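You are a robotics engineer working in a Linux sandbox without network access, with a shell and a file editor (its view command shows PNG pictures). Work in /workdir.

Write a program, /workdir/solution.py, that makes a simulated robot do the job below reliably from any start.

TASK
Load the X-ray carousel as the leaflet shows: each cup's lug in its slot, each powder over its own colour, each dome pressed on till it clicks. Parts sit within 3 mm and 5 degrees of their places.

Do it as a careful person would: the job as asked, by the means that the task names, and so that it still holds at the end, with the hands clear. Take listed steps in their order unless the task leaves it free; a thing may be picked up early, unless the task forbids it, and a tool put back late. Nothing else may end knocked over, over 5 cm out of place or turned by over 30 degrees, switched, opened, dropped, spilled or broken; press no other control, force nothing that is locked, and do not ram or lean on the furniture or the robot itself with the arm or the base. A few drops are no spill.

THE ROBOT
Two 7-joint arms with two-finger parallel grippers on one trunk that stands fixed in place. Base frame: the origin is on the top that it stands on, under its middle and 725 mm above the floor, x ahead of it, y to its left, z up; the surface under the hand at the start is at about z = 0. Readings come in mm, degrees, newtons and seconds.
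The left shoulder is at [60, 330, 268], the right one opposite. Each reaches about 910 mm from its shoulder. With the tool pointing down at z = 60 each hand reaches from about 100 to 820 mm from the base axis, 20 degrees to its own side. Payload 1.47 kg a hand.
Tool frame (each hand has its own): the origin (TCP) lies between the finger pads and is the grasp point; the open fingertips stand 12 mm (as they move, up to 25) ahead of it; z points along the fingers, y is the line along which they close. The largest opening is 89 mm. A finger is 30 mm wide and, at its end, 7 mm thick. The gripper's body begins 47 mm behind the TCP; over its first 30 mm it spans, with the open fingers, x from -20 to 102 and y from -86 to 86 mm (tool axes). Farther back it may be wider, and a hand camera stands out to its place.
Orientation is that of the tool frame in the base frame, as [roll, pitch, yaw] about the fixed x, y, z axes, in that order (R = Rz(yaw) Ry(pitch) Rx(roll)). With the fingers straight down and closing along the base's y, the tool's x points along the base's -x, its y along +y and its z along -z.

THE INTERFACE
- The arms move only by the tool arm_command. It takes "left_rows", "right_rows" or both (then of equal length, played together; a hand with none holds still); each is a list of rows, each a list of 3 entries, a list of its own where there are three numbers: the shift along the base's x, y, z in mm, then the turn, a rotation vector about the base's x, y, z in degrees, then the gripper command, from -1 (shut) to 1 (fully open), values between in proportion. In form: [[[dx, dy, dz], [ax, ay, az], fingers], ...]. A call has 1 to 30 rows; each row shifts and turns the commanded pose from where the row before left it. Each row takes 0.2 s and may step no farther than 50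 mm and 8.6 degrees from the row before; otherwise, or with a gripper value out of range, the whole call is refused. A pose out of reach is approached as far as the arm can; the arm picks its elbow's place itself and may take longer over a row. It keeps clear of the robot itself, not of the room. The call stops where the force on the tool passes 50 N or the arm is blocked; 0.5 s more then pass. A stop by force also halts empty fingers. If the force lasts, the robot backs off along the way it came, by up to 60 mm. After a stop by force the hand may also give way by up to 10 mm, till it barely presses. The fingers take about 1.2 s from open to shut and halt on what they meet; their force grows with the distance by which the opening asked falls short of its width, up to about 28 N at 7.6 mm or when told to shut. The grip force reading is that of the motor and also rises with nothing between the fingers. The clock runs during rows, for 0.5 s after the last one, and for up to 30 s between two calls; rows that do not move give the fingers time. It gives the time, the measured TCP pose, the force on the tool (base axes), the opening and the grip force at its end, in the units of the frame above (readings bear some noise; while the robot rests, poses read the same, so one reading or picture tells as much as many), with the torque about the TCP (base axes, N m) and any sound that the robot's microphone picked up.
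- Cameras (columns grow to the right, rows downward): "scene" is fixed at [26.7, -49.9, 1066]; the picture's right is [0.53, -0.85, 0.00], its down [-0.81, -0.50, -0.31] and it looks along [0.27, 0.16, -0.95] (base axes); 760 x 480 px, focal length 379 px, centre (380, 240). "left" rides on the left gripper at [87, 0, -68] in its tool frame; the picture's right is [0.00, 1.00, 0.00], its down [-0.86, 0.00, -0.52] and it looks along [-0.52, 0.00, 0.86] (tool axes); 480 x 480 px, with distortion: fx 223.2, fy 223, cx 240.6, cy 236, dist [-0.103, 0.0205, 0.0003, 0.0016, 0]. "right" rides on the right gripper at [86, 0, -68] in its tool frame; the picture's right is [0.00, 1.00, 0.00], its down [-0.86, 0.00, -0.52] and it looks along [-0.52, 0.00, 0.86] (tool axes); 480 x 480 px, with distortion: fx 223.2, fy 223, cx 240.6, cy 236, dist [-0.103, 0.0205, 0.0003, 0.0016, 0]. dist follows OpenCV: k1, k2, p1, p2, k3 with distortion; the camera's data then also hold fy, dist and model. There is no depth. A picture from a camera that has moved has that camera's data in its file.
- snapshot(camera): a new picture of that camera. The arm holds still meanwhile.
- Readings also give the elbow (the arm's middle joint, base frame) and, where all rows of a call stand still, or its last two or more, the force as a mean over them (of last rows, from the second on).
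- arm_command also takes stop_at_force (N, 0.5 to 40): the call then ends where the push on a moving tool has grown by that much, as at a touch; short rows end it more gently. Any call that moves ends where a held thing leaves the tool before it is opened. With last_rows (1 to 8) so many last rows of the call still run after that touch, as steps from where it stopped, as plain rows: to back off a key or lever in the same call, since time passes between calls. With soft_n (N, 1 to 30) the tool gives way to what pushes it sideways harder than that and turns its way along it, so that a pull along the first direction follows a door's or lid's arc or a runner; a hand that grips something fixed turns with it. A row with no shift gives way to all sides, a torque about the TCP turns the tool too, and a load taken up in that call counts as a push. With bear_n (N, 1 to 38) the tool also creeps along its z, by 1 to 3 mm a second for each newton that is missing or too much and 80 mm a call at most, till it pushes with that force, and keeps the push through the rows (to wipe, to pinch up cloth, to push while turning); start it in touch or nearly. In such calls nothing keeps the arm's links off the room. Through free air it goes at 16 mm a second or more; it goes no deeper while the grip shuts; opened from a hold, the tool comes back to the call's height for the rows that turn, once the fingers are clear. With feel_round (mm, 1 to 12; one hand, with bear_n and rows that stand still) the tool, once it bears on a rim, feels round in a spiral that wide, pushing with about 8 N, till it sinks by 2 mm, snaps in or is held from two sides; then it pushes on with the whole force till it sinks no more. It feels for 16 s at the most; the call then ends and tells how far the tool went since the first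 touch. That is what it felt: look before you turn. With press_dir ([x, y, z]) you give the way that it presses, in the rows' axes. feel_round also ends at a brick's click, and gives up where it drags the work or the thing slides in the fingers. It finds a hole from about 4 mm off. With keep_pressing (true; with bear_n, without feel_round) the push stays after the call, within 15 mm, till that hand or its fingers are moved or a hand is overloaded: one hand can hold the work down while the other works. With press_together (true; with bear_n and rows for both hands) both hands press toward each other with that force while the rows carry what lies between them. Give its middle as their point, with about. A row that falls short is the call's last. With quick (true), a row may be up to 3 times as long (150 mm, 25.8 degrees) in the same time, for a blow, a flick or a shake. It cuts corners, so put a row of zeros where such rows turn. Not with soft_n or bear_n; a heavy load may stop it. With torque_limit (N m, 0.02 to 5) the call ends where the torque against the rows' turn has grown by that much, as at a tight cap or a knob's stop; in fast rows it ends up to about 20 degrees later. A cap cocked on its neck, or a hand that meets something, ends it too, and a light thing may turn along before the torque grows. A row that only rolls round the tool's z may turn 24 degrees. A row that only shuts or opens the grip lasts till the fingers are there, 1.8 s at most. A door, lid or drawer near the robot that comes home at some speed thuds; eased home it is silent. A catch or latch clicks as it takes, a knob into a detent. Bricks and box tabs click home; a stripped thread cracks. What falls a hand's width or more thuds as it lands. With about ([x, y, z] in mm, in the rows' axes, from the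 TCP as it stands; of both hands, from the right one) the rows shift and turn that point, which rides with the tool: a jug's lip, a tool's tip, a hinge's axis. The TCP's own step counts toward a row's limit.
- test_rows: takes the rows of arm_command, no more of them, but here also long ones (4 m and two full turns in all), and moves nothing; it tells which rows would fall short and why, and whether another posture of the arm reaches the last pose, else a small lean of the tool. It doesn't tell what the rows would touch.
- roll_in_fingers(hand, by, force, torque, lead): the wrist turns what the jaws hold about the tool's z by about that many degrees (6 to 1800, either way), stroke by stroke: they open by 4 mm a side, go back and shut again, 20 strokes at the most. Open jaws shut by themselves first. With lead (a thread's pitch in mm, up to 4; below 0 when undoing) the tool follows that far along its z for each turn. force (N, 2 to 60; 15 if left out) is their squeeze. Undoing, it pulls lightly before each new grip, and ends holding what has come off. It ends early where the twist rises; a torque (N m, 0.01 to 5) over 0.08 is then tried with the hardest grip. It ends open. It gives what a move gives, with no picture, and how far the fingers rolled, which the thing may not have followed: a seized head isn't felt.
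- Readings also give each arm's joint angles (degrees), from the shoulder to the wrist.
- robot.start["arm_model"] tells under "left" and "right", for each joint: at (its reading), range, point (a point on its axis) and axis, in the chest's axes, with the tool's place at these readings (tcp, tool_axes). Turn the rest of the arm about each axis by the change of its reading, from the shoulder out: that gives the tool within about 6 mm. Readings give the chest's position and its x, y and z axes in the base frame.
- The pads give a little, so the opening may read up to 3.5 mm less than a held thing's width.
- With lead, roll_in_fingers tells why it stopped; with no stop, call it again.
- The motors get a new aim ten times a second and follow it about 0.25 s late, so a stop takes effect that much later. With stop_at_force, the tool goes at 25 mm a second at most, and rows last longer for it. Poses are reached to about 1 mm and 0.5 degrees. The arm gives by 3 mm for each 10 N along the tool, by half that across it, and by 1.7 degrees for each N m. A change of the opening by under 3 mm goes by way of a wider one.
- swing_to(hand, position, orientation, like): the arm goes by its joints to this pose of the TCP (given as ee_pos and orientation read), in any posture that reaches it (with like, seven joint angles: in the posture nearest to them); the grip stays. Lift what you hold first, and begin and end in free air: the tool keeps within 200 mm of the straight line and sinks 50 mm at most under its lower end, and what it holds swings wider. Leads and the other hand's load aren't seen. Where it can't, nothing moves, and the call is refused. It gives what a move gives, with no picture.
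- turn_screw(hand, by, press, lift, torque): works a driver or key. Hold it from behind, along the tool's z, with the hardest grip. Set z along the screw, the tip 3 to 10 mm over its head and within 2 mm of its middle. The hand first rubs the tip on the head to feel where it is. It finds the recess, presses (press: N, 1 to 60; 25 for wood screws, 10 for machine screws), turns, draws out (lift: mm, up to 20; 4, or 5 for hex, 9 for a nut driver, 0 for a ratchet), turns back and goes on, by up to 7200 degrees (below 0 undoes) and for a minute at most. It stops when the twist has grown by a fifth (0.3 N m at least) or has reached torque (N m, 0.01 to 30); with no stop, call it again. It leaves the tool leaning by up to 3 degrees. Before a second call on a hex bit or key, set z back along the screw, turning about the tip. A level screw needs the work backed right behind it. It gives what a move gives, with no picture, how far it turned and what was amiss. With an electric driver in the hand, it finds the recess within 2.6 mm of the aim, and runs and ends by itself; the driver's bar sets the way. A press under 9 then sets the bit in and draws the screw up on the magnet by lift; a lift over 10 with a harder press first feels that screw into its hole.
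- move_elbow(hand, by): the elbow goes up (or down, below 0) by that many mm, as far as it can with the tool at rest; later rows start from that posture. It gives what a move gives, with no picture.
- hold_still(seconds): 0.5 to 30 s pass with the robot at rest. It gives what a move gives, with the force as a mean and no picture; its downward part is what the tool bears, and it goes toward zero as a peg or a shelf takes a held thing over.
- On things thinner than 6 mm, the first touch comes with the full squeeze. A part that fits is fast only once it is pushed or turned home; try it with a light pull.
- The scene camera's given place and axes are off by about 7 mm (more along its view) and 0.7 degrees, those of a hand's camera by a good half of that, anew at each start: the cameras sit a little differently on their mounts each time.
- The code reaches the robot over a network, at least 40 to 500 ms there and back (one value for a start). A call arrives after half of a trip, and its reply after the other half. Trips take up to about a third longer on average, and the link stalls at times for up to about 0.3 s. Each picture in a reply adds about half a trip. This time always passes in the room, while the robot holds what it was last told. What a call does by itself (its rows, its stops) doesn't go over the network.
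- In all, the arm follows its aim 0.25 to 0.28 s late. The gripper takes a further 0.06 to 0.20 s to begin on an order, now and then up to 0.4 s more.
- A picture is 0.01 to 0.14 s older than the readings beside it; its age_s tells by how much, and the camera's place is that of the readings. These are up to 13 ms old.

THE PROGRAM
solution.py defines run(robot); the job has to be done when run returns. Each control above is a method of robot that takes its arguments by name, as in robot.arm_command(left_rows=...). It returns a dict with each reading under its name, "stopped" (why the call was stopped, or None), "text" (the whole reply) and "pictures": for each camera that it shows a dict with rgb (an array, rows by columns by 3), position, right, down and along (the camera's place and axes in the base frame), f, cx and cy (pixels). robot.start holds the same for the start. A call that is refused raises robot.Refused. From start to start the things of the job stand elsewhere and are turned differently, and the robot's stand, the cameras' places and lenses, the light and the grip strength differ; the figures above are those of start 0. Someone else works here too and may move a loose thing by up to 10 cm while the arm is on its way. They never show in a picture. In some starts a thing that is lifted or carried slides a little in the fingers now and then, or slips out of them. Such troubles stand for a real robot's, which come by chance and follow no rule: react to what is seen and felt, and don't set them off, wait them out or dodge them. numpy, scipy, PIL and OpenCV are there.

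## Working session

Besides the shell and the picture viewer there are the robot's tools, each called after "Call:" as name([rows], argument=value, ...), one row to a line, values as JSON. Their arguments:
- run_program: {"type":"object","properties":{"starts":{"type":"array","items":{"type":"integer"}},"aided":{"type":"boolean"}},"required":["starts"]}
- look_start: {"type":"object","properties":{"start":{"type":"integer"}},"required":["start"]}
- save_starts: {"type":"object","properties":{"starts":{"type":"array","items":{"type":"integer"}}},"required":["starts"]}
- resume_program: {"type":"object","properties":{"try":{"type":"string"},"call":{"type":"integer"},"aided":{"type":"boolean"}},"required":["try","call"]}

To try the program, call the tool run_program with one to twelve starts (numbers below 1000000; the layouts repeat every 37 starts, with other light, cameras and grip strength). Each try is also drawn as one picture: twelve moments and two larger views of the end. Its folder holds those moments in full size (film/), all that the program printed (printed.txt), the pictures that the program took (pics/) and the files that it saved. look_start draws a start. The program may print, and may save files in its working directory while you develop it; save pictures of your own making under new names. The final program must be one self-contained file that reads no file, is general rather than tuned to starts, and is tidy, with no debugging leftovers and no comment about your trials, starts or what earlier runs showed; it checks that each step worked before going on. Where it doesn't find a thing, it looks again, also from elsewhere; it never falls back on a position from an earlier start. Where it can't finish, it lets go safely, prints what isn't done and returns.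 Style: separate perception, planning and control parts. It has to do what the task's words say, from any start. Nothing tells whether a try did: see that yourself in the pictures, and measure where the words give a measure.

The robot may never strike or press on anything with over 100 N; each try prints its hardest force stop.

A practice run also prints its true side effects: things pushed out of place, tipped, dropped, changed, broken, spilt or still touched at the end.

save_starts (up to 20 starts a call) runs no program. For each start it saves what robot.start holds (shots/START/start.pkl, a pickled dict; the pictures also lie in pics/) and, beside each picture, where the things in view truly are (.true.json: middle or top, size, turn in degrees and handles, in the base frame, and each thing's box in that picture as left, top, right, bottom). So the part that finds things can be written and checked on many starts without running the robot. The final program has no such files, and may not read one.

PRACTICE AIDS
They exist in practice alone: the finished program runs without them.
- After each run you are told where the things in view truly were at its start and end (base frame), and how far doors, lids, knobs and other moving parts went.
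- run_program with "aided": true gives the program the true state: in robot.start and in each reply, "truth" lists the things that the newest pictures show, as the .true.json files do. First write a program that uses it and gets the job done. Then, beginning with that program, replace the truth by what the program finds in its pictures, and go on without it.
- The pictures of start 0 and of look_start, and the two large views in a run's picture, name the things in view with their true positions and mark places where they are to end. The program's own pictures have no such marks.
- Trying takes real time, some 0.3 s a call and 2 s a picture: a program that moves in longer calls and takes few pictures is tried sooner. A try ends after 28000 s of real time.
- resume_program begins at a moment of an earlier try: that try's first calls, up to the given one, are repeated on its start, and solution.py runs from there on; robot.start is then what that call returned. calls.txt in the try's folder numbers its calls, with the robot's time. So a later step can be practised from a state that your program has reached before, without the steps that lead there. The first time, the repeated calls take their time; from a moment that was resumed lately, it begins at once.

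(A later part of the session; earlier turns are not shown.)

```bash
cd /workdir && cat src/5_plan.py src/6_choose.py
```

```text
# ======================================================================================
# Planning
# ======================================================================================

HOVER = 80.0            # how far the hand stands back from a part to look at it
PATH_MARGIN = 8.0
MAX_SWIVEL = 155.0      # of the hand camera, from pointing away from the shoulder
MAX_LUG_ANGLE = 60.0    # between a held cup's lug and the hand camera, which has to see it
MAX_SEATING_LEAN = 24.0
RELAY_COST = 120.0      # of setting a part down on the way, in rows of travel


def tool_pose(position, yaw, lean=0.0):
    """The tool with its fingers down, its camera toward yaw, and its body leaning to the camera's side."""
    return upright(position, yaw) @ frame(turn=[180, 0, 0]) @ frame(turn=np.multiply.outer(lean, [0, -1, 0]))


def backed_off(tools, distance):
    return tools @ frame([0, 0, -distance])


def line(start, goal, step):
    """Tool poses, one a row and at most step apart, on the straight way to the goal."""
    count = int(max(length(origin(goal) - origin(start)) / step, length(turn_between(start, goal)) / 6)) + 1
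    return between(start, goal, np.linspace(0, 1, count + 1)[1:])


def to_polar(hand, tools):
    """Tool poses as radius, azimuth and height about the shoulder, the camera's swivel, and the lean."""
    offset = origin(tools) - SHOULDER[hand]
    azimuth = heading(offset)
    return np.stack([length(offset[..., :2]), azimuth, origin(tools)[..., 2],
                     wrap(heading(tools[..., :3, 1]) + 90 - azimuth),
                     -np.degrees(np.arcsin(tools[..., 2, 0]))], -1)


def from_polar(hand, polar):
    radius, azimuth, z, swivel, lean = np.moveaxis(polar, -1, 0)
    position = SHOULDER[hand] * [1, 1, 0] + radius[..., None] * direction(azimuth) + z[..., None] * UP
    return tool_pose(position, azimuth + swivel, lean)


def row_count(start, end):
    """How many rows it takes at an easy pace from one polar pose to another."""
    radius, azimuth, z, swivel, lean = np.moveaxis(end - start, -1, 0)
    arc = np.maximum(start[..., 0], end[..., 0]) * np.radians(azimuth)
    return np.hypot(np.sqrt(radius ** 2 + arc ** 2 + z ** 2) / 36, np.hypot(azimuth + swivel, lean) / 8)


def opening_for(shape):
    return 2 * shape.radius + 14


def carry_height(shape):
    """The least height of a carried part's foot that clears the carousel as it is then loaded."""
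    return max(shape.seat + shape.height, KNOB_TOP) + 10


def hand_spheres(gap, shape=None, grip=None):
    """The gripper, and the part that it holds, as rows of centre and radius in the tool's frame."""
    tip, half = fingertip(gap), gap / 2
    finger = np.array([[x, half + 3.5, tip - 3.5, 3.5] for x in (-11.5, -4, 4, 11.5)]
                      + [[x, half + 5, tip - 19, 7] for x in (-8, 8)]
                      + [[0, half + 10, tip - 42, 15], [0, half + 22, tip - 65, 17],
                         [0, half + 28, tip - 85, 17], [0, 28, -90, 42]])
    body = [[0, 0, -130, 52], [0, 0, -190, 52], [0, 0, -255, 55],
            [92, 0, -78, 22], [62, 0, -105, 14], [-60, 0, -115, 16]]
    load = np.c_[apply(grip, circle(shape.radius - 4, 7, 45.0)), np.full(8, 7)] if shape else np.empty((0, 4))
    return np.vstack([finger, finger * [1, -1, 1, 1], body, load])


def rod_distance(points, start, end):
    along = np.clip((points - start) @ (end - start) / length(end - start) ** 2, 0, 1)
    return length(points - start - along[..., None] * (end - start))


def solid_distance(excess):
    """Distance to a box or post from how far a point lies beyond its faces; below zero inside."""
    return length(np.maximum(excess, 0)) + np.minimum(excess.max(-1), 0)


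class Space:
    """The room that one hand has to move in."""

    def __init__(self, world, arms, hand, spheres, without=None):
        self.hand, self.spheres = hand, spheres
        self.mishaps = [tool for side, tool in world.mishaps if side == hand]
        self.leaflet, self.leaflet_error = world.leaflet, world.leaflet_error
        self.posts = np.array([[*place[:2], radius, top] for place, radius, top in standing_things(world, without)])
        self.fences = room_fences(world)
        other = arms[OTHER[hand]]
        wrist, palm, camera = apply(other.tool, np.array([[0, 0, -WRIST_BACK], [0, 0, -40], [92, 0, -78]]))
        self.rods = [(*MAST, 25), (SHOULDER[OTHER[hand]], other.elbow, 95), (other.elbow, wrist, 90),
                     (wrist, palm, 85), (palm, camera, 35)]

    def slack(self, tools, floor=0.0):
        """For each tool pose, the distance to each obstacle and to each limit of the arm."""
        centres = apply(tools, self.spheres[:, :3])
        z = centres[..., 2:]
        beside = length(centres[..., None, :2] - self.posts[:, :2]) - self.posts[:, 2]
        across, back, _ = np.moveaxis((centres - origin(self.leaflet)) @ self.leaflet[:3, :3], -1, 0)
        _, depth, height = leaflet_point(0, LEAFLET_LENGTH)
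        sheet = np.stack([np.abs(across) - LEAFLET_HALF_WIDTH, np.maximum(
            z[..., 0] - height, (z[..., 0] * depth - back * height) / LEAFLET_LENGTH)], -1)
        plate = np.maximum(MAST_PLATE[0] - centres, centres - MAST_PLATE[1])
        walls = [np.maximum((limits - centres @ normals.T).min(-1), z[..., 0] - top)
                 for normals, limits, top in self.fences]
        distances = np.concatenate([
            z - floor, solid_distance(np.stack([beside, z - self.posts[:, 3]], -1)),
            np.stack([solid_distance(sheet) - self.leaflet_error, solid_distance(plate) - 4, *walls,
                      *(rod_distance(centres, start, end) - radius for start, end, radius in self.rods)], -1)], -1)
        return np.concatenate([(distances - self.spheres[:, 3:]).min(-2), reach_slack(self.hand, tools)], -1)

    def clearance(self, tools, floor=0.0):
        return self.slack(tools, floor).min(-1)

    def over_things(self, polar):
        """Whether a part carried at these polar poses hangs over something."""
        places = SHOULDER[self.hand] + polar[..., :1] * direction(polar[..., 1])
        return np.any([np.hypot(places[..., 0] - x, places[..., 1] - y) < radius + CUP.radius + 8
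                       for x, y, radius, _ in self.posts], 0)


def standing_things(world, without):
    """Place, radius and height of all round things, but for one part or station."""
    yield MAST[0], MAST_FOOT_RADIUS + 3, MAST_FOOT_TOP
    for shoulder in SHOULDER.values():
        yield shoulder, FLANGE_RADIUS + 3, FLANGE_TOP + 3
        yield shoulder, 58, 340
    for part in world.parts:
        if part is not without and part.error < 10 and part.score > 0.35:
            yield origin(part.pose), part.shape.radius, origin(part.pose)[2] + part.shape.height
            if part.lug_seen:
                yield apply(part.pose, np.array([[LUG_END - 4, 0, 0]]))[0], 5, origin(part.pose)[2] + LUG_TOP
    if world.carousel is not None:
        yield origin(world.carousel), PLATE_RADIUS, PLATE_TOP
        yield origin(world.carousel), KNOB_RADIUS, KNOB_TOP
        for colour in STATIONS:
            if colour != without:
                centre = origin(world.seat(colour, CUP))
                yield centre, RING_OUTER, RING_TOP
                yield centre, CUP.radius, world.stack_top(colour)


def room_fences(world):
    """Normals, limits and heights of fences inside which no wall or furnishing can be.

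    The bench runs about along the leaflet. Walls can only lie beyond the leaflet, the robot and the
    parts; low things such as boxes may stand nearer, along the back.
    """
    def fence(angles, supports, top):
        normals = direction(yaw_of(world.leaflet) + np.array(angles, float))
        return normals, np.max([point @ normals.T + room for points, room in supports for point in points], 0), top

    def corners(half_width, back):
        return apply(world.leaflet, lattice([-half_width, half_width], [back], [0]))

    walls = [(corners(LEAFLET_HALF_WIDTH, 190), 10), (corners(680, -200), 0),
             (SHOULDER.values(), 220), (world.places, 160)]
    boxes = [(corners(LEAFLET_HALF_WIDTH, 50), 0), (corners(680, -200), 0), (world.places, 60)]
    return [fence([-20, 0, 20, 70, 80, 90, 100, 110, 160, 180, 200], walls, 2000),
            fence([70, 80, 90, 100, 110], boxes, 68)]


def reach_slack(hand, tools):
    """How far the arm is from being too stretched, too folded, too near a column or too twisted at these poses."""
    def spacing(points, side):
        return length((points - SHOULDER[side])[..., :2])

    knuckles, axis = apply(tools, lattice([0], [-40, 40], [-60])), tools[..., :3, 2]
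    wrist = origin(tools) - WRIST_BACK * axis
    outward = unit((wrist - SHOULDER[hand]) * [1, 1, 0])
    joint = wrist - WRIST_OFFSET * unit(outward - axis * (outward * axis).sum(-1, keepdims=True))
    swivels = wrap(heading(tools[..., :3, 1]) + 90 - heading(outward)), to_polar(hand, tools)[..., 3]
    return np.stack([ARM_LENGTH - 14 - length(joint - SHOULDER[hand]),
                     spacing(wrist, hand) - 207, spacing(wrist, OTHER[hand]) - 195,
                     *(spacing(knuckles, side).min(-1) - 132 for side in HANDS),
                     np.maximum(MAX_SWIVEL - np.abs(swivels).max(0), -1)], -1)


def plan_path(space, posture, goal, rng, laden=False):
    """Tool poses, one a row, on a free way to the goal; None where none is found.

    The way is sought over random poses in between, and its legs are checked only when they are wanted.
    A laden hand goes round other things, rather than over them, where the way is not much longer.
    """
    def leg(first, second, density=1.0):
        count = int(density * costs[first, second]) + 1
        return from_polar(space.hand, np.linspace(nodes[first], nodes[second], count + 1)[1:])

    ends = to_polar(space.hand, np.array([posture.tool, goal]))
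    if abs(ends[0, 3]) > MAX_SWIVEL:
        twist = posture.joints[6] * np.sign(SHOULDER[space.hand][1])
        ends[0, 3] = twist + wrap(ends[0, 3] - twist)
    needed = np.minimum(space.slack(from_polar(space.hand, ends), CLUTTER_TOP).min(0) - 1, PATH_MARGIN)
    vias = ends[0] + (ends[1] - ends[0]) * (rng.uniform(-0.2, 1.2, (500, 1)) + rng.normal(0, 0.25, (500, 5))).clip(0, 1)
    scatter = rng.normal(0, [130, 20, 110, 30, 4], (500, 5)) * rng.uniform(0, 1, (500, 1))
    vias += np.where([0, 0, 1, 0, 0], np.abs(scatter) * rng.integers(0, 2, (500, 1)), scatter)
    around = np.vstack([to_polar(space.hand, frame(circle(80, 0, 30.0)) @ end) for end in (posture.tool, goal)])
    around[:, 3] = np.repeat(ends[:, 3], 12) + wrap(around[:, 3] - np.repeat(ends[:, 3], 12))
    vias = np.vstack([around, vias])
    nodes = np.vstack([ends, vias[space.clearance(from_polar(space.hand, vias), CLUTTER_TOP) > PATH_MARGIN][:150]])
    costs = row_count(nodes[:, None], nodes[None]) + 0.01
    graph, checked = costs + 1 + 0.05 * np.maximum(nodes[:, 2] - ends[:, 2].max(), 0), set()
    if laden:
        graph += 3 * costs * space.over_things(np.linspace(nodes[:, None], nodes[None], 25)[1::2]).mean(0)
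    for _ in range(900):
        _, previous = dijkstra(graph, indices=0, return_predecessors=True)
        if previous[1] < 0:
            break
        route = [1]
        while route[0] != 0:
            route.insert(0, previous[route[0]])
        legs = list(zip(route, route[1:]))
        for pair in set(legs) - checked:
            checked.add(pair)
            if (space.slack(leg(*pair, density=2.5), CLUTTER_TOP) < needed).any():
                graph[pair] = 0
        if all(graph[pair] for pair in legs):
            return np.concatenate([leg(*pair) for pair in legs])
    return None


# ---- Choosing grasps, places and viewpoints -----------------------------------------------

class Grasp(NamedTuple):
    """A way to pick up a part and seat it. Without a station, the part has to be set down somewhere handier."""
    cost: float
    hand: str
    part: Part
    tool: np.ndarray
    station: str = ""
    seating: np.ndarray = None


def likeness(tools, other):
    """How much (up to 1) these tool poses are like another, by the place of a mark on the wrist's side."""
    mark = frame([30, 0, -WRIST_BACK])
    return np.exp(-(length(origin(tools @ mark) - origin(other @ mark)) / 30) ** 2)


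def pose_cost(space, tools):
    """What speaks against working at these poses, counted in rows of travel; infinite if they are blocked."""
    room = reach_slack(space.hand, tools).min(-1)
    reached = room > 1
    room[reached] = np.min([space.clearance(backed_off(tools[reached], share * HOVER), floor=-99)
                            for share in (0, 0.3, 0.6, 1)], 0)
    radius, _, _, swivel, lean = to_polar(space.hand, tools).T
    apart = length((origin(backed_off(tools, WRIST_BACK)) - SHOULDER[OTHER[space.hand]])[:, :2])
    mishaps = sum(likeness(tools, other) for other in space.mishaps)
    cost = 2 * np.maximum(10 - room, 0) + np.maximum(radius - 520, 0) / 12 + np.maximum(300 - apart, 0) / 2 \
        + (swivel / 70) ** 2 + 1.5 * np.abs(lean) + 60 * np.maximum(mishaps - 1, 0)
    return np.where(room > 1, cost, np.inf)


def grip_poses(shape, yaws, leans):
    """Tool poses, in a part's frame, that take it by its wall. A leaning tool grips near its tips' low corner."""
    off_centre = np.clip(leans / 2, -7, 7)
    lowest = np.where((np.abs(leans) <= MAX_SEATING_LEAN) | (shape is CUP), shape.free, DOME.free)
    height = lowest + (FINGER_HALF_WIDTH - np.abs(off_centre)) * np.abs(np.sin(np.radians(leans)))
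    to_tcp = np.stack(np.broadcast_arrays(-off_centre, 0, -fingertip(2 * shape.radius)), -1)
    return tool_pose(np.multiply.outer(height, UP), yaws, leans) @ frame(to_tcp)


def hand_grasps(world, arms, hand, shape, parts):
    """The grasps by which one hand can lift these parts, each with every station that it can then serve."""
    yaws, leans = lattice(np.arange(-180, 180, 10), np.arange(-36, 37, 6)).T
    holds, spheres = grip_poses(shape, yaws, leans), hand_spheres(opening_for(shape))
    lug_angles = np.abs(yaws) * (shape is CUP)
    seatable = (np.abs(leans) <= MAX_SEATING_LEAN) & (lug_angles <= MAX_LUG_ANGLE)
    same_grip = np.eye(seatable.sum()) if shape is CUP else leans[seatable, None] == leans[seatable]
    seatings = {}
    for station in world.stations_for(shape):
        seats = world.seat(station, shape) @ holds[seatable]
        cost = pose_cost(Space(world, arms, hand, spheres, station), seats) + (lug_angles[seatable] / 18) ** 2
        seatings[station] = seats, np.where(same_grip, cost, np.inf)
    for part in parts:
        tools = part.pose @ holds
        polar = to_polar(hand, tools)
        picking = pose_cost(Space(world, arms, hand, spheres, part), tools) \
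            + row_count(to_polar(hand, arms[hand].tool), polar)
        relaying = picking + RELAY_COST * (1 + part.relays * part.standing)
        yield from (Grasp(cost, hand, part, tool) for cost, tool in zip(relaying, tools))
        for station in world.stations_for(shape, part.colour) if part.standing else ():
            seats, seating = seatings[station]
            costs = picking[seatable, None] + row_count(polar[seatable, None], to_polar(hand, seats)) + seating
            yield from (Grasp(row.min(), hand, part, tool, station, seats[row.argmin()])
                        for row, tool in zip(costs, tools[seatable]))


def plan_grasps(world, arms, hands, shape, parts):
    """The possible grasps of these parts, the best first.

    A part that lies on something goes before all others. Doubtful parts, and any hand but the first, cost extra.
    """
    def rank(grasp):
        return grasp.cost + 30 * (grasp.hand != hands[0]) + 150 * max(0.45 - grasp.part.score, 0) \
            + 70 * grasp.part.failures[grasp.hand] + 2 * RELAY_COST * grasp.part.standing

    grasps = [grasp for hand in hands
              for grasp in hand_grasps(world, left_alone(world, arms, hand), hand, shape, parts)]
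    return sorted((grasp for grasp in grasps if np.isfinite(grasp.cost)), key=rank)


def left_alone(world, arms, hand):
    """Both arms' postures as they will be when the other one is parked."""
    other = OTHER[hand]
    tool = next(iter(plan_parking(world, arms, other)), arms[other].tool)
    return {hand: arms[hand], other: arms[other]._replace(tool=tool, elbow=SHOULDER[other] + 290 * UP)}


def cheapest_first(poses, costs):
    return [poses[index] for index in np.argsort(costs) if np.isfinite(costs[index])]


def plan_seating(world, arms, hand, station, shape, grip):
    """Tool poses that put the held part in its place, the best first."""
    turns = upright(yaw=np.zeros(1) if shape is CUP else np.arange(0, 360, 10.0))
    seats = world.seat(station, shape) @ turns @ np.linalg.inv(grip)
    space = Space(world, arms, hand, hand_spheres(opening_for(shape)), station)
    return cheapest_first(seats, pose_cost(space, seats)
                          + row_count(to_polar(hand, arms[hand].tool), to_polar(hand, seats)))


def plan_feeling(seat, goal, width):
    """Tool poses at which to try a part on its seat: the goal, then a little to each side and turned a little."""
    moves = width * np.array([[0, 0, 0, 0], [0.7, 0.3, 0, 1.3], [-0.7, -0.3, 0, -1.3],
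                              [-0.3, 0.7, 0, 2.0], [0.3, -0.7, 0, -2.0]])
    pivot = upright(origin(seat), yaw_of(goal))
    return pivot @ upright(moves[:, :3], moves[:, 3]) @ np.linalg.inv(pivot) @ goal


def plan_resting(world, arms, hand, shape, grip):
    """Tool poses that stand the held part on open bench, handy for an arm that reaches the carousel."""
    def distance(point):
        return length((BENCH_CELLS - point)[:, :2])

    bench = cv2.convexHull(np.float32([*world.places, *SHOULDER.values(), origin(world.carousel)])[:, :2].copy())
    on_bench = np.array([cv2.pointPolygonTest(bench, cell[:2], False) >= 0 for cell in BENCH_CELLS])
    room = np.min([distance(origin(world.carousel)) - PLATE_RADIUS, distance(MAST[0]) - 130,
                   (origin(world.leaflet) - BENCH_CELLS) @ world.leaflet[:3, 1] - 50,
                   *(distance(origin(part.pose)) - part.shape.radius - part.error for part in world.parts)], 0)
    loader = min(HANDS, key=lambda name: length(origin(world.carousel) - SHOULDER[name]))
    costs = distance(origin(arms[hand].tool)) / 36 + distance(origin(world.carousel)) / 72 \
        + np.maximum(np.abs(distance(SHOULDER[loader]) - 430) - 170, 0) + np.maximum(75 - room, 0)
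    spots = cheapest_first(BENCH_CELLS, np.where(on_bench & (room > 45), costs, np.inf))[:25]
    tools = (upright(np.reshape(spots, (-1, 1, 3)), np.arange(0, 360, 15.0)) @ np.linalg.inv(grip)).reshape(-1, 4, 4)
    space = Space(world, arms, hand, hand_spheres(opening_for(shape)))
    return cheapest_first(tools, pose_cost(space, tools) + np.arange(len(tools)) / 60
                          + row_count(to_polar(hand, arms[hand].tool), to_polar(hand, tools)))


def free_poses(world, arms, hand, polar):
    """Those of these polar poses that are well clear of everything, and the rows to each."""
    tools = from_polar(hand, polar)
    free = Space(world, arms, hand, hand_spheres(arms[hand].gap)).clearance(tools, CLUTTER_TOP) > 2 * PATH_MARGIN
    return tools[free], row_count(to_polar(hand, arms[hand].tool), polar[free])


def plan_parking(world, arms, hand):
    """Poses in which an idle arm is out of the other's way, the best first."""
    outward = np.sign(SHOULDER[hand][1])
    tools, rows = free_poses(world, arms, hand, lattice(
        [260, 320], outward * np.arange(-60, 61, 10), [300, 360], np.arange(-120, 121, 30), [0]))
    busiest = (SHOULDER[OTHER[hand]] + origin(world.leaflet)) / 2
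    return cheapest_first(tools, rows - length((origin(tools) - busiest)[:, :2]) / 8)


def foresee(world, view, tool, tools):
    """The views that a hand camera, now at tool, would have from other tool poses."""
    for pose in tools @ np.linalg.inv(tool) @ view.pose:
        moved = copy(view)
        moved.pose = pose
        hide_stand(moved)
        hide_leaflet(moved, world.leaflet)
        yield moved


def plan_search(world, arms, views, busy_hand, rng):
    """Hands and poses from which most of the doubtful bench shows, the best first."""
    weights = world.doubt * bench_prior(world, BENCH_CELLS)
    options = []
    for hand, view in views.items():
        grid = lattice([260, 400, 540], np.arange(-100, 101, 25), [170, 320], [-110, 0, 110], [0])
        tools, rows = free_poses(world, arms, hand, grid + rng.uniform(-1, 1, grid.shape) * [30, 12, 20, 25, 0])
        gains = np.array([weights @ cell_quality(without_carousel(seen, world))
                          for seen in foresee(world, view, arms[hand].tool, tools)])
        worth = gains / (rows + (60 if hand == busy_hand else 100))
        options += [(value, hand, tool) for value, tool in zip(worth, tools)]
    return [option[1:] for option in sorted(options, key=lambda option: -option[0])]


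def plan_overview(world, arms, hand, mount):
    """Poses that bring the hand's camera over the carousel without turning the tool, the best first."""
    tool = arms[hand].tool
    shift = (origin(world.carousel) - origin(tool @ mount)) * [1, 1, 0]
    tools = frame(lattice([1, 0.7, 0.4, 0], [30, 80, 130]) @ [shift, UP]) @ tool
    return free_poses(world, arms, hand, to_polar(hand, tools))[0]


def plan_inspection(world, arms, hand, view, centre, side, height):
    """Poses from which the hand camera, swivelled to one side or none, sees all round a point; the best first."""
    swivel = 115 * side
    outward = direction(heading(centre - SHOULDER[hand]) + swivel)
    wished = to_polar(hand, tool_pose(centre + 30 * outward + height * UP, 0))
    wished[3] = swivel
    polar = wished + lattice([-160, -120, -80, -40, 0, 40, 80], [-8, 0, 8], [0, 40], np.arange(-60, 61, 20), [0])
    tools, _ = free_poses(world, arms, hand, polar)
    around = centre + circle(RING_CIRCLE + 15, RING_TOP)
    shown = np.array([seen.shows(around).mean() for seen in foresee(world, view, arms[hand].tool, tools)])
    return cheapest_first(tools, row_count(wished, to_polar(hand, tools)) + 40 * np.maximum(0.8 - shown, 0))
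```

```bash
cd /workdir && cat src/7_control.py; sed -n 1,215p src/8_job.py
```

```text
# ======================================================================================
# Control
# ======================================================================================

PRESS_FORCES = (8, 16, 26, 34)


class Arms:
    """The arms' last readings, and the moves that they make."""

    def __init__(self, robot):
        self.robot, self.reading = robot, robot.start
        self.aims = {hand: self[hand].tool for hand in HANDS}       # the poses from which rows count
        self.openings = dict.fromkeys(HANDS, FULL_GAP)
        self.clicked = False

    def __getitem__(self, hand):
        position, angles, elbow, joints, gap = (np.array(self.reading[f"{hand}_{name}"], float) for name in (
            "ee_pos", "orientation", "elbow", "joint angles", "finger_gap"))
        turn = Rotation.from_euler("xyz", angles, degrees=True).as_rotvec(degrees=True)
        return Posture(frame(position, turn), elbow, joints, float(gap))

    def take_reading(self, hand, reading, aim=None):
        """Keep a reply. The joints have some play, so an aim that was about reached is trusted over it."""
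        self.reading = reading
        self.clicked |= any(sound in str(reading.get("heard")) for sound in ("snap", "click"))
        tool = self[hand].tool
        reached = aim is not None and not reading["stopped"] and length(origin(tool) - origin(aim)) < 4
        self.aims[hand] = between(aim, tool, 0.25) if reached else tool

    def rows(self, hand, poses):
        fingers = 2 * self.openings[hand] / FULL_GAP - 1
        return [[(origin(end) - origin(start)).tolist(), turn_between(start, end).tolist(), fingers]
                for start, end in zip([self.aims[hand], *poses], poses)]

    def can_follow(self, hand, poses):
        some = poses[::-(len(poses) // 30 + 1)][::-1]
        try:
            return "fall short" not in self.robot.test_rows(**{f"{hand}_rows": self.rows(hand, some)})["text"]
        except self.robot.Refused:
            return False

    def play(self, hand, poses, **manner):
        """Go through the poses; gives the reason if the arm stops short, else None."""
        for first in range(0, len(poses), 30):
            some = poses[first:first + 30]
            reply = self.robot.arm_command(**{f"{hand}_rows": self.rows(hand, some)}, **manner)
            self.take_reading(hand, reply, None if "bear_n" in manner else some[-1])
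            if reply["stopped"]:
                return reply["stopped"].split(";")[0]
        return None

    def follow(self, hand, poses, **manner):
        """Go through the poses, and make sure of having arrived."""
        def miss():
            return length(origin(self[hand].tool) - origin(goal))

        goal = poses[-1]
        stopped = self.play(hand, [*line(self.aims[hand], poses[0], 40), *poses[1:], goal, goal], **manner)
        if not stopped and 4 < miss() < 15:
            stopped = self.play(hand, [*line(self.aims[hand], goal, 5), goal], **manner)
        if stopped or miss() > 4:
            raise Setback(stopped or f"the {hand} hand fell short")

    def go_straight(self, hand, goal, step, **manner):
        self.follow(hand, line(self.aims[hand], goal, step), **manner)

    def set_opening(self, hand, opening):
        if opening != self.openings[hand]:
            self.openings[hand] = opening
            self.play(hand, [self.aims[hand]] * 2)

    def holds_something(self, hand):
        return self.openings[hand] == 0 and self[hand].gap > 3

    def holds(self, hand, shape):
        return self.openings[hand] == 0 and abs(self[hand].gap - 2 * shape.radius) < 3

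    def height_over(self, hand, goal):
        return (origin(self[hand].tool) - origin(goal))[2]

    def touch_down(self, hand, goal, slow):
        """Lower the held part until it bears, slowly from this far over the goal on; gives its height then."""
        entry = raised(goal, slow)
        self.play(hand, [*line(self.aims[hand], entry, 5), *line(entry, raised(goal, -3), 1.3)], stop_at_force=3)
        return self.height_over(hand, goal)

    def bear_down(self, hand, force, rows, **manner):
        self.play(hand, [self.aims[hand]] * rows, bear_n=force, press_dir=[0, 0, -1], **manner)

    def press_home(self, hand):
        """Press ever harder on the held part until it has clicked; tells whether it has."""
        for force in PRESS_FORCES:
            if not self.clicked and self.holds_something(hand):
                self.bear_down(hand, force, 5)
        return self.clicked

    def raise_elbow(self, hand):
        """Bring back an elbow that has strayed to the side; the tool stays where it is."""
        posture = self[hand]
        wrist = origin(backed_off(posture.tool, WRIST_BACK)) - SHOULDER[hand]
        if abs(direction(heading(wrist) + 90) @ (posture.elbow - SHOULDER[hand])) > 50:
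            with suppress(self.robot.Refused):
                self.take_reading(hand, self.robot.move_elbow(hand=hand, by=300), self.aims[hand])

    def twisted(self, hand):
        return abs(self[hand].joints[2]) > 95

    def untwist(self, hand):
        """Bring the arm back to its plain posture, if it can get there. The tool has to be in open air."""
        side = np.sign(SHOULDER[hand][1])
        _, azimuth, _, swivel, _ = to_polar(hand, self[hand].tool)
        plain = [float(angle) for angle in (-side * azimuth, -15, 0, 130, 0, 60, side * swivel)]
        with suppress(self.robot.Refused):
            self.take_reading(hand, self.robot.swing_to(hand=hand, position=self.reading[f"{hand}_ee_pos"],
                                                        orientation=self.reading[f"{hand}_orientation"], like=plain))


# ======================================================================================
# The job
# ======================================================================================

MAX_ROUNDS = 30         # of picking up, for each kind of part
MAX_SEARCHES = 20       # looks in a row that bring no part to light
SEATED = 1.5            # a part that stops within this height of its seat is home


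class Job:
    """Loads the carousel part by part, checking each step and taking stock after a setback."""

    def __init__(self, robot):
        self.robot, self.world, self.arms = robot, World(), Arms(robot)
        self.cameras = Cameras(robot, self.arms, self.world)
        self.rng = np.random.default_rng(0)
        self.hand = None                    # the hand at work; the other is parked
        self.parked = set()
        self.held, self.grip = None, None   # the part in that hand, and its pose in the tool's frame
        self.lost = None                    # a part that has to be looked for where it last was

    # ---- Getting about ----

    def travel(self, goals, then=lambda goal: goal):
        """Take the hand to the first goal that has a free way and from which the arm can go on to then(goal)."""
        hand, arms = self.hand, self.arms
        load = (self.held.shape, self.grip) if self.held else ()
        space = Space(self.world, arms, hand, hand_spheres(arms[hand].gap, *load))
        for index in spread_out(len(goals), self.rng):
            path = plan_path(space, arms[hand], goals[index], self.rng, laden=bool(load))
            if path is not None and arms.can_follow(hand, [*path, then(goals[index])]):
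                self.parked.discard(hand)
                arms.follow(hand, path)
                arms.raise_elbow(hand)
                return index
        raise Setback(f"the {hand} hand has no free way")

    def lift(self):
        """Draw the hand back along its axis until it, and what it holds, is over all that stands around."""
        hand, tool = self.hand, self.arms.aims[self.hand]
        wanted = carry_height(self.held.shape) - origin(tool @ self.grip)[2] if self.held else 105 - origin(tool)[2]
        if wanted > 2:
            self.arms.go_straight(hand, from_polar(hand, to_polar(hand, backed_off(tool, wanted / -tool[2, 2]))), 20)

    def park(self):
        if self.hand not in self.parked:
            self.travel(plan_parking(self.world, self.arms, self.hand))
            if self.arms.twisted(self.hand) and not self.held:
                self.arms.untwist(self.hand)
            self.parked.add(self.hand)

    def take_turn(self, hand):
        """Give the bench to this hand."""
        self.hand = OTHER[hand]
        self.park()
        self.hand = hand
        if self.arms.twisted(hand):
            self.park()

    # ---- Looking ----

    def look(self, camera=None):
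        self.cameras.note(self.cameras.view(camera or self.hand))

    def survey(self):
        """Find the leaflet, which tells how the bench lies, and then all that shows from the start."""
        pictures = self.robot.start["pictures"]
        for _ in range(3):
            views = [self.cameras.view(camera, pictures.get(camera)) for camera in (*HANDS, "scene")]
            self.world.leaflet, pictures = find_leaflet(views), {}
            if self.world.leaflet is not None:
                for view in views:
                    hide_leaflet(view, self.world.leaflet)
                    self.cameras.note(view)
                return
        raise Setback("the leaflet is not to be seen")

    def search(self):
        """Look once more, from where most of the doubtful bench shows."""
        views = {hand: self.cameras.blank_view(hand) for hand in HANDS}
        options = plan_search(self.world, self.arms, views, self.hand, self.rng)
        if options:
            self.take_turn(options[0][0])
            self.travel([tool for hand, tool in options if hand == self.hand])
            self.look()
        self.look("scene")

    def inspect(self, place):
        """Three views from different sides of the point that place() gives."""
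        hand, arms = self.hand, self.arms
        arms.set_opening(hand, FULL_GAP)
        first_side = np.copysign(1, to_polar(hand, arms[hand].tool)[3])
        views = []
        for side, height in zip(first_side * np.array([1, 0, -1]), (130, 90, 110)):
            self.travel(plan_inspection(self.world, arms, hand, self.cameras.blank_view(hand), place(), side, height))
            views.append(self.cameras.view(hand))
            self.cameras.note(views[-1])
        return views

    def calibrate(self):
        """Find how the hand's camera sits, from three views of the carousel."""
        if self.hand not in self.cameras.calibrated:
            if not self.cameras.calibrate(self.hand, self.inspect(lambda: origin(self.world.carousel))):
                self.look("scene")
                raise Setback("the views of the carousel do not agree")

    def examine(self, part):
        """Look closely at a part that seems out of reach, and at the leaflet, which may be what is in the way."""
        part.examined = True
        self.take_turn(min(HANDS, key=lambda hand: abs(length(origin(part.pose) - SHOULDER[hand]) - 480)))
        self.calibrate()
        self.cameras.note_leaflet(self.inspect(lambda: origin(part.pose)))

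    def seek_lost(self, needed=0.4):
        """Look closely for a lost part that may lie on the carousel or on another part."""
        part, world = self.lost, self.world
        centre = origin(world.carousel)
        if length((origin(part.pose) - centre)[:2]) > 220:
            centre = origin(part.pose) * [1, 1, 0]
        self.calibrate()
        part.pose, score = find_lying(self.inspect(lambda: centre), world, part, centre, 115)
        if score > needed:
            part.lug_seen, part.score, part.error = False, 0.5, 2.0
            world.parts.append(part)
        self.lost = None

    # ---- Picking up ----

    def wanted(self, shape):
        return [part for part in self.world.parts
                if part.shape is shape and self.world.stations_for(shape, part.colour)]

    def hover(self, part, anew):
        """Go to stand over the part, ready for the best grasp that the hand can reach; gives that grasp.

        Anew, grasps come first that show the part from another side.
        """
        grasps = plan_grasps(self.world, self.arms, [self.hand], part.shape, [part])
        yaw = yaw_of(self.arms[self.hand].tool)
        grasps.sort(key=lambda grasp: anew and abs(wrap(yaw_of(grasp.tool) - yaw)) < 50)
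        return grasps[self.travel([backed_off(grasp.tool, HOVER) for grasp in grasps],
                                  lambda goal: backed_off(goal, -HOVER))]

    def reach_for(self, hand, part):
        """Bring the hand over the part and look closely; gives the grasp to take."""
        self.take_turn(hand)
        self.calibrate()
        self.arms.openings[hand] = opening_for(part.shape)
        measured, misses = not part.standing, 0
        for count in range(6):
            if part not in self.world.parts:
                raise Setback(f"a {part} is not where it was seen")
            grasp = self.hover(part, anew=count > 0 and not measured)
            if measured:
                return grasp
            before = part.pose
            self.look()
            lug_wanted = part.shape is CUP and grasp.station and not part.lug_seen and count < 3
            measured = part.pose is not before and part.error < 2 and not lug_wanted
            misses += part.pose is before
            if misses == 3 and part in self.world.parts:
                self.world.parts.remove(part)
        raise Setback(f"a {part} cannot be measured")

    def pick(self, grasp):
        """Grip the part, and measure how it sits in the fingers."""
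        hand, part, arms = self.hand, grasp.part, self.arms
        arms.go_straight(hand, backed_off(grasp.tool, 30), 25)
        arms.go_straight(hand, grasp.tool, 5, stop_at_force=6)
        arms.set_opening(hand, 0)
        if not (arms.holds(hand, part.shape) if part.standing else 10 < arms[hand].gap < 2 * part.shape.radius + 4):
            raise Setback(f"the {hand} hand did not get hold of the {part}")
        tool = arms[hand].tool
        grip = np.linalg.inv(tool) @ part.pose
        grip[1, 3] = 0
        if part.standing:
            arms.clicked = False
            view = self.cameras.view(hand)
            pose = measure_held(view, part, tool @ grip, unit(tool[:3, 0] * [1, 1, 0]), (-12, 12))
            if pose is None:
                raise Setback(f"what the {hand} hand holds does not look like a {part}")
            grip = np.linalg.inv(tool) @ pose
            part.lug_seen = part.shape is CUP and lug_score(view, pose) > LUG_SCORE
        self.world.parts.remove(part)
        self.held, self.grip = part, grip

    # ---- Carrying and setting down ----

    def carry(self, plan):
        """Carry the part over the best of the planned places; gives that one."""
        self.lift()
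        tools = plan()
        if not tools:
            raise Setback(f"there is no room to put the {self.held} down")
        height = carry_height(self.held.shape) - origin(tools[0] @ self.grip)[2]
        return tools[self.travel([raised(tool, height) for tool in tools], lambda goal: raised(goal, -height))]

    def check_grip(self, view):
        """Take note if the held part has slid, and mask it in the view; tells whether it still sits well."""
        tool, part = self.arms[self.hand].tool, self.held
        pose = measure_held(view, part, tool @ self.grip, UP, (-9, 9))
        if pose is None:
            hide_part(view, part.shape, tool @ self.grip, 8)
            return False
        rise = (origin(pose) - origin(tool @ self.grip))[2]
        self.grip = np.linalg.inv(tool) @ (pose if abs(rise) > SEATED else raised(pose, -rise))
        hide_part(view, part.shape, tool @ self.grip, 2)
        return rise < SEATED and self.arms.holds(self.hand, part.shape)

    def let_go(self):
        self.arms.set_opening(self.hand, opening_for(self.held.shape) - 4)
        self.held = None
        self.lift()

    def rest(self):
```

```bash
cd /workdir && sed -n 216,420p src/8_job.py; cat dev/hooks.py
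```

```text
        """Stand the held part on open bench."""
        def plan():
            return plan_resting(self.world, self.arms, self.hand, part.shape, self.grip)

        part = self.held
        self.carry(plan)
        view = self.cameras.view(self.hand)
        self.check_grip(view)
        self.cameras.note(view)
        self.arms.touch_down(self.hand, raised(self.carry(plan), -2), slow=12)
        pose = self.arms[self.hand].tool @ self.grip
        part.pose, part.error = upright(origin(pose) * [1, 1, 0], yaw_of(pose)), 5.0
        part.relays += 1
        self.world.parts.append(part)
        self.let_go()

    def sight_carousel(self):
        """Measure the held part and the carousel in one picture; tells whether enough of the carousel shows."""
        view = self.cameras.view(self.hand)
        if not self.check_grip(view):
            raise Setback(f"the {self.held} no longer sits well in the fingers")
        return self.cameras.note_carousel(view)

    def seat(self, station):
        """Put the held part in its place at a station, and press it on if it is a dome."""
        def plan():
            return plan_seating(world, self.arms, self.hand, station, part.shape, self.grip)

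        part, world = self.held, self.world
        for attempt in range(3):
            self.carry(plan)
            expected = world.seat(station, part.shape)
            if not self.sight_carousel():
                self.cameras.note_carousel(self.cameras.view("scene"))
                self.travel(plan_overview(world, self.arms, self.hand, self.cameras.mounts[self.hand]))
                if not self.sight_carousel():
                    raise Setback("the carousel is not where it was")
                self.carry(plan)
            elif length(origin(world.seat(station, part.shape)) - origin(expected)) > 8:
                continue
            if self.insert(station, attempt):
                self.leave(station)
                return
        self.cameras.calibrated.discard(self.hand)
        self.lost = Part(part.shape, world.seat(station, part.shape), part.colour)
        raise Setback(f"the {part} does not go into its place")

    def insert(self, station, attempt):
        """Lower the part into its place, a little to one side or the other if it meets the rim."""
        hand, shape, arms = self.hand, self.held.shape, self.arms
        seat = self.world.seat(station, shape)
        if shape is not CUP:
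            seat = upright(origin(seat), yaw_of(arms[hand].tool @ self.grip))
        goal, entry = seat @ np.linalg.inv(self.grip), shape.depth + 3
        for count, aim in enumerate(plan_feeling(seat, goal, 1 + attempt / 2)):
            if count:
                arms.go_straight(hand, raised(aim, entry), 10)
            height = arms.touch_down(hand, aim, slow=entry)
            if height < SEATED or height > entry or arms.clicked or not arms.holds(hand, shape):
                break
        else:
            if attempt == 2:
                arms.bear_down(hand, 8, 3, feel_round=3)
        if not arms.holds(hand, shape):
            raise Setback(f"the {self.held} slipped")
        height = arms.height_over(hand, goal)
        if shape is DOME:
            return arms.clicked or (height < 3.6 and arms.press_home(hand))
        return abs(height) < SEATED

    def leave(self, station):
        """Let go of a part that is home, and see that it stays so."""
        part, world = self.held, self.world
        self.let_go()
        view = self.cameras.view(self.hand)
        world.loaded[station] += 1
        self.cameras.note(view)
        part.pose = world.seat(station, part.shape)
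        if not (self.arms.clicked or shows_part(view, part)):
            world.loaded[station] -= 1
            self.lost = part
            raise Setback(f"the {part} did not stay in its place")

    # ---- The whole ----

    def recover(self):
        """After a setback: set down what is held, or look for it if it fell, and get the hand clear."""
        hand, arms, world = self.hand, self.arms, self.world
        if self.held and arms.holds_something(hand) and not arms.clicked:
            self.rest()
        elif self.held:
            self.held.pose = arms[hand].tool @ self.grip
            self.held, self.lost = None, self.held
            world.suspect(origin(self.lost.pose))
        for part in [part for part in world.parts if not part.standing]:
            world.parts.remove(part)
            self.lost = part
        if arms.openings[hand] == 0:
            arms.set_opening(hand, max(arms[hand].gap + 10, opening_for(POWDER)))
        self.lift()
        arms.set_opening(hand, FULL_GAP)
        known = list(world.parts)
        self.look()
        if any(part not in known and str(part) == str(self.lost) and part.score > 0.6 for part in world.parts):
            self.lost = None
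        if self.lost:
            self.seek_lost()

    def choose(self, shape):
        """The best grasp of a part of this kind, after as many looks as it takes; None if there is none.

        A part that has often failed to be picked up is only taken when another look has shown nothing better.
        """
        world = self.world
        for count in range(MAX_SEARCHES):
            hands = sorted(HANDS, key=lambda hand: hand != self.hand)
            wanted = self.wanted(shape) if world.carousel is not None else []
            grasps = wanted and plan_grasps(world, self.arms, hands, shape, wanted)
            if grasps and (count or grasps[0].part.failures.total() < 2):
                return grasps[0]
            unexamined = [part for part in wanted if not part.examined]
            if count % 2 and unexamined:
                self.examine(max(unexamined, key=lambda part: part.score))
            elif count % 6 == 4 and world.carousel is not None:
                self.lost = Part(shape, world.carousel, world.stations_for(shape)[0] if shape is POWDER else "")
                self.seek_lost(needed=0.3)
            else:
                self.search()
        return None

    @contextmanager
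    def working_at(self, tool):
        """Remember a pose at which a step fails, so that it is done another way if that happens again."""
        try:
            yield
        except Setback:
            self.world.mishaps.append((self.hand, tool))
            raise

    def load(self, hand, part):
        """Take a part to its place, or nearer to it."""
        part.failures[hand] += 1
        grasp = self.reach_for(hand, part)
        with self.working_at(grasp.tool):
            self.pick(grasp)
        part.failures.clear()
        if station := self.world.station_capped_by(part):
            self.arms.press_home(self.hand)
            self.leave(station)
        elif grasp.station and (part.lug_seen or part.shape is not CUP):
            with self.working_at(grasp.seating):
                self.seat(grasp.station)
        else:
            self.rest()

    def load_all(self, shape):
        troubled = False
        for _ in range(MAX_ROUNDS):
            try:
                if troubled:
                    self.recover()
                    troubled = False
                grasp = self.world.stations_for(shape) and self.choose(shape)
                if not grasp:
                    return
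                self.load(grasp.hand, grasp.part)
            except (Setback, self.robot.Refused) as setback:
                print(f"Setback: {setback}.")
                troubled = True

    def stand_down(self):
        """Set down what is still held, right where it is if need be, and get the hand clear."""
        if self.held and self.arms.holds_something(self.hand):
            with suppress(Setback, self.robot.Refused):
                self.rest()
        with suppress(Setback, self.robot.Refused):
            if self.held:
                tool = self.arms.aims[self.hand]
                self.arms.touch_down(self.hand, raised(tool, -origin(tool @ self.grip)[2]), slow=12)
                self.let_go()
            if self.hand:
                self.park()


def spread_out(count, rng):
    """Some of the indices below count: the first ones, and then ever fewer, by chance."""
    return np.flatnonzero(rng.random(count) * np.arange(1, count + 1) < 4)[:18]


def run(robot):
    job = Job(robot)
    try:
        job.survey()
        for shape in STACK:
            job.load_all(shape)
            if job.world.stations_for(shape):
                raise Setback(f"not every {shape.name} could be put in its place")
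    except Setback as setback:
        print(f"Stopping: {setback}.")
    finally:
        job.stand_down()
    undone = [f"the {shape.name} at {station}"
              for station, count in job.world.loaded.items() for shape in STACK[count:]]
    print(f"Not done: {', '.join(undone)}." if undone else "The carousel is loaded.")


# ---------------- development hooks (not part of the final program) ----------------
import pickle as _pk, time as _tm, traceback as _tb
np.set_printoptions(suppress=True, precision=1, linewidth=220)
_LOG = open('log.txt', 'w'); _REC = []
def _log(*a): print(*a, file=_LOG, flush=True)
class _Spy:
    def __init__(s, r): s.r = r; s.start = r.start; s.Refused = r.Refused; s.n = 0; s.last = r.start; s.truth = None
    def __getattr__(s, name):
        f = getattr(s.r, name)
        def g(**k):
            s.n += 1; r = f(**k)
            if name == 'snapshot':
                s.truth = r.get('truth'); j = s.job
                _REC.append(dict(n=s.n, cam=k['camera'], pic=r['pictures'][k['camera']], read={'truth': s.truth}, last={a: b for a, b in s.last.items() if a not in ('pictures', 'arm_model')},
                    tag=[f.name for f in _tb.extract_stack() if f.name in vars(Job)], mount=j.cameras.mounts.get(k['camera']), cal=k['camera'] in j.cameras.calibrated, grip=j.grip, held=j.held and (j.held.shape.name, j.held.colour),
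                    loaded=dict(j.world.loaded), carousel=j.world.carousel, leaflet=j.world.leaflet))
                _log(f'   #{s.n} snap {len(_REC)-1} {k["camera"]}')
            elif name == 'test_rows':
                if 'every row' not in r['text']: _log(f'   #{s.n} TEST', r['text'][:330].replace('\n', ' '))
            else:
                h = k.get('hand') or ('left' if 'left_rows' in k else 'right'); s.last = r
                _log(f'   #{s.n} t{r["t"]} {name[:5]} {h[0]} n{len(k.get(h+"_rows", []))}', {a: b for a, b in k.items() if a in ('stop_at_force', 'bear_n', 'feel_round', 'soft_n')} or '', np.array(r[h+'_ee_pos']), np.array(r[h+'_orientation']), 'F', np.array(r[h+'_force']), 'gap', r[h+'_finger_gap'],
                     'J', np.round(r[h+'_joint angles']).astype(int), ('STOP ' + r['stopped'][:90]) if r['stopped'] else '', ('HEARD ' + str(r['heard'])) if r.get('heard') else '', _held(s.job, r, h))
            return r
        return g
def _p(T): return f'{origin(T)} yaw {yaw_of(T):.1f} tilt {min(tilt_of(T),180-tilt_of(T)):.1f}'
def _g(T): return f'{np.round(origin(T),2).tolist()} pitch {np.degrees(np.arcsin(T[0,2])):.1f} spin {yaw_of(T):.1f}'
def _true(spy, T):
    if not spy.truth: return ''
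    t = min([t for t in spy.truth if 'sample' in t['name'] and 'carou' not in t['name']] or spy.truth, key=lambda t: length(np.array(t['centre']) - origin(T) - [0, 0, 10]))
    c = np.array([*t['centre'][:2], t['foot_top_z'][0]]) - (4 * direction(t['yaw']) if 'cup' in t['name'] else 0)
    return f"| TRUE {t['name']} err {origin(T)-c} yaw {t['yaw']} tilt {t['tilt']}"
def _held(j, r, h):
    if not (j.held and r.get('truth')): return ''
    T = frame(r[h+'_ee_pos']); T[:3,:3] = Rotation.from_euler('xyz', r[h+'_orientation'], degrees=True).as_matrix(); P = T @ j.grip
    mid = apply(P, np.array([[4 * (j.held.shape is CUP), 0, j.held.shape.height / 2]]))[0]
    t = min(r['truth'], key=lambda t: length(np.array(t['centre']) - mid))
    return f"HELD d{(np.array(t['centre']) - mid) @ T[:3,:3]} yaw {wrap(t['yaw'] - yaw_of(P)):.0f} tilt {t['tilt']}"
def _wrap(cls, name, pre=None, post=None):
    f = getattr(cls, name)
    def g(self, *a, **k):
        if pre: _log(name, pre(self, *a, **k))
        try: r = f(self, *a, **k)
        except Setback as e:
            if not hasattr(e, 'seen'): _log('SETBACK in', name, e); e.seen = 1
            raise
        if post: _log(' ', name, '->', post(self, r, *a, **k))
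        return r
    setattr(cls, name, g)
def _parts(w): return ' '.join(f"{str(p)[0]}{p.shape.name[0] if p.colour else ''}{origin(p.pose)[:2 if p.pose[2,3]<1 else 3].round().astype(int).tolist()}e{p.error:.0f}s{p.score*10:.0f}{'L'*int(p.lug_seen)}".replace(' ', '') for p in w.parts)
_wrap(Job, 'survey', None, lambda j, r: _p(j.world.leaflet) + _parts(j.world))
_wrap(Job, 'search', lambda j: '', lambda j, r: _parts(j.world))
_wrap(Job, 'calibrate', lambda j: j.hand, lambda j, r: f'{origin(j.cameras.mounts[j.hand])} {_p(j.world.carousel)}')
_wrap(Job, 'reach_for', lambda j, h, p: f'=========== {h} {p} {_p(p.pose)} real {_tm.time()-_T0:.0f} | {_parts(j.world)}', lambda j, g, h, p: f'{g.station or "RELAY"} cost {g.cost:.0f} {_p(p.pose)} tool {to_polar(h, g.tool)} {_true(j.robot, p.pose)}')
_wrap(Job, 'pick', None, lambda j, r, g: _g(j.grip))
_wrap(Job, 'check_grip', None, lambda j, r, v: f'{r} ' + _g(j.grip) + _true(j.robot, j.arms[j.hand].tool @ j.grip))
_wrap(Job, 'insert', lambda j, s, *a, **k: f'{s} {a} carousel {_p(j.world.carousel)}', lambda j, r, *a, **k: r)
_wrap(Arms, 'touch_down', None, lambda a, r, h, g, **k: f'off {origin(a[h].tool)-origin(g)}')
for _n in ('recover', 'rest', 'seek_lost', 'leave', 'examine'): _wrap(Job, _n, lambda j, *a, **k: j.hand)
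for _n in ('seat', 'travel', 'choose', 'load'): _wrap(Job, _n)
_fl = find_lying
def find_lying(views, world, part, centre, reach):
    P, sc = _fl(views, world, part, centre, reach)
    _REC[-1]['lying'] = (part.shape.name, part.colour, centre, reach, [(p.shape.name, p.pose, p.colour) for p in world.parts], world.carousel)
    if P is not None: _log('LYING', len(views), part, _p(P), f'score {sc:.2f}', _true(_SPY, P))
    return P, sc
_run = run
def run(robot):
    global _T0, _SPY
    _T0 = _tm.time(); _SPY = spy = _Spy(robot); init = Job.__init__
    def hook(self, r): init(self, r); spy.job = self
    Job.__init__ = hook
    try: _run(spy)
    except Exception: _log(_tb.format_exc()); print('CRASH', _tb.format_exc()[-300:])
    finally: _pk.dump(_REC, open('shots.pkl', 'wb')); _log('END real', _tm.time() - _T0)
```

```bash
cd /workdir && ls runs | tail -14; cat dev/ins.py; python3 dev/ins.py 024 v | cut -c1-220 | tail -60
```

```text
022_start211
023_start211
024_start211
024_start212
024_start223
024_start224
024_start225
024_start226
024_start228
024_start230
024_start232
024_start246
024_start252
024_start254
import re,sys,glob,numpy as np,collections
N=collections.Counter()
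def arr(s): return np.array([float(x) for x in s.split()])
for f in sorted(glob.glob(f'/workdir/runs/{sys.argv[1]}_*/log.txt')):
    L=open(f).read().split('\n'); cur=None
    for i,l in enumerate(L):
        if l.startswith('reach_for'): name=re.search(r'= (\w+ [a-z ]+) \[',l).group(1)
        if 'reach_for ->' in l: lean=arr(re.search(r'tool \[([^\]]*)',l).group(1))[4]
        if l.startswith('insert'): cur=[]; i0=i
        if cur is not None and 'touch_down ->' in l:
            h=re.search(r'HELD d\[([^\]]*)\] yaw (\S+) tilt (\S+)',L[i-1]); o=arr(re.search(r'\[([^\]]*)',l).group(1))
            cur.append(f"[{o[0]} {o[1]} {o[2]}]"); held=h and f"held {arr(h.group(1))} y{h.group(2) if 'cup' in name else ''} t{h.group(3)}"
        if 'insert ->' in l:
            N[name.split()[-1],len(cur) if 'True' in l else 'F']+=1
            if (len(cur)>2 or 'False' in l) and len(sys.argv)>2: print(f.split('/')[3][9:],i0,name,f'l{lean:.0f}',*cur,held,l.split()[-1][0])
            cur=None
print(sorted(N.items(),key=str))
211 25 left cup l-0 [0.7 0.2 4.5] [0.2 -0.7 5.6] [0.0 -0.2 6.8] [-0.7 0.1 6.5] [0.6 0.5 5.7] held [-1.  -0.5  0.7] y1 t0 F
211 81 right cup l-6 [0.3 0.2 4.6] [0.6 0.5 5.7] [-0.6 -0.2 0.2] held [-0.5 -0.4  0.2] y1 t0 T
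212 116 right cup l-18 [0.8 0.1 4.7] [0.1 0.4 2.4] [0.1 -0.8 1.0] held [ 0.  -0.4  0. ] y-0 t0 T
223 51 left cup l-0 [0.7 0.2 4.9] [-0.3 -0.8 5.2] [-0.0 -0.0 0.0] held [-0.1  0.1  0. ] y1 t0 T
225 194 right yellow powder l-0 [0.9 0.2 4.2] [-0.4 0.9 3.8] [0.9 -0.5 4.0] [-0.1 -0.6 -0.0] held [ 0.7 -0.1 -0. ] y t0 T
226 58 right cup l-0 [-0.1 -0.4 2.2] [-0.2 -0.5 6.9] [0.7 0.1 2.4] [0.5 -1.0 7.3] [-0.5 1.1 2.3] held [0.2 0.1 2.3] y0 t0 F
226 136 right cup l-24 [0.3 0.7 5.1] [-0.2 -0.5 6.0] [0.7 0.1 0.6] held [-0.3  0.3 -0.6] y-0 t2 T
228 27 left cup l-0 [-0.8 -0.4 5.7] [0.3 0.1 5.2] [0.1 -0.1 6.2] [0.6 -0.3 4.3] [-0.6 -0.1 5.4] held [-0.1  0.3 -0.6] y-2 t1 F
228 47 left cup l-0 [0.3 -0.2 4.2] [0.4 -0.2 5.0] [-0.2 -0.1 4.2] [0.9 0.1 4.9] [-0.1 1.0 5.0] held [-0.6  0.1 -0. ] y-1 t2 F
228 67 left cup l-0 [0.1 0.1 3.7] [0.6 -0.1 5.3] [0.3 0.8 4.0] [0.5 -1.8 4.2] [-0.6 1.1 4.2] held [-0.   0.2 -0.8] y-2 t4 T
228 104 left cup l-0 [0.7 0.0 5.1] [-0.7 -0.2 4.2] [0.1 0.0 -0.1] held [-0.5  0.4 -0.1] y-1 t0 T
228 134 left cup l-0 [1.0 1.1 5.6] [-0.2 -0.1 4.7] [-0.3 -0.5 6.2] [0.5 0.4 4.8] [0.3 -0.3 5.8] held [-0.   0.1 -0.2] y-2 t1 F
228 154 left cup l-0 [0.0 -0.3 4.9] [-1.0 -0.2 5.5] [1.3 -0.8 4.6] [-0.2 -0.0 5.1] [0.1 -0.2 5.7] held [-0.5 -0.5 -0.3] y-1 t2 F
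228 327 left red powder l-0 [-0.3 -0.4 2.1] [0.1 0.1 1.9] [-0.1 -0.2 2.1] [-0.3 0.2 2.2] [0.6 -0.5 1.9] held [-0.   0.1  1.9] y t0 F
232 51 left cup l-0 [0.9 0.7 5.2] [-0.1 0.2 4.6] [-0.1 0.5 0.3] held [0.5 0.1 0.3] y2 t1 T
232 98 left cup l-0 [0.0 -0.4 4.0] [-0.6 0.4 8.1] [0.9 -0.3 3.9] [-0.6 0.0 7.6] [0.5 -0.0 9.7] held [-0.3  0.1  3.7] y2 t0 F
246 28 left cup l-0 [0.2 -0.6 4.7] [-0.4 0.2 5.2] [0.5 0.9 0.2] held [-0.4  0.1  0.2] y-1 t0 T
246 141 left cup l6 [-0.6 -0.4 4.7] [0.2 1.0 5.5] [0.5 -0.7 -0.0] held [ 0.  -0.1  0. ] y-1 t0 T
252 51 left cup l-0 [0.1 0.6 5.7] [0.1 -0.4 5.6] [0.1 0.4 4.6] [-0.7 -0.2 5.3] [0.7 0.1 4.3] held [-0.4  0.3  0.3] y1 t2 F
252 172 left cup l-12 [0.7 -1.4 5.4] [-0.6 0.1 5.1] [0.1 -0.1 -0.2] held [ 0.3 -0.5 -0.1] y1 t0 T
[(('cup', 'F'), 8), (('cup', 1), 36), (('cup', 2), 2), (('cup', 3), 9), (('cup', 5), 1), (('dome', 1), 42), (('dome', 2), 2), (('powder', 'F'), 1), (('powder', 1), 43), (('powder', 2), 3), (('powder', 4), 1)]
```

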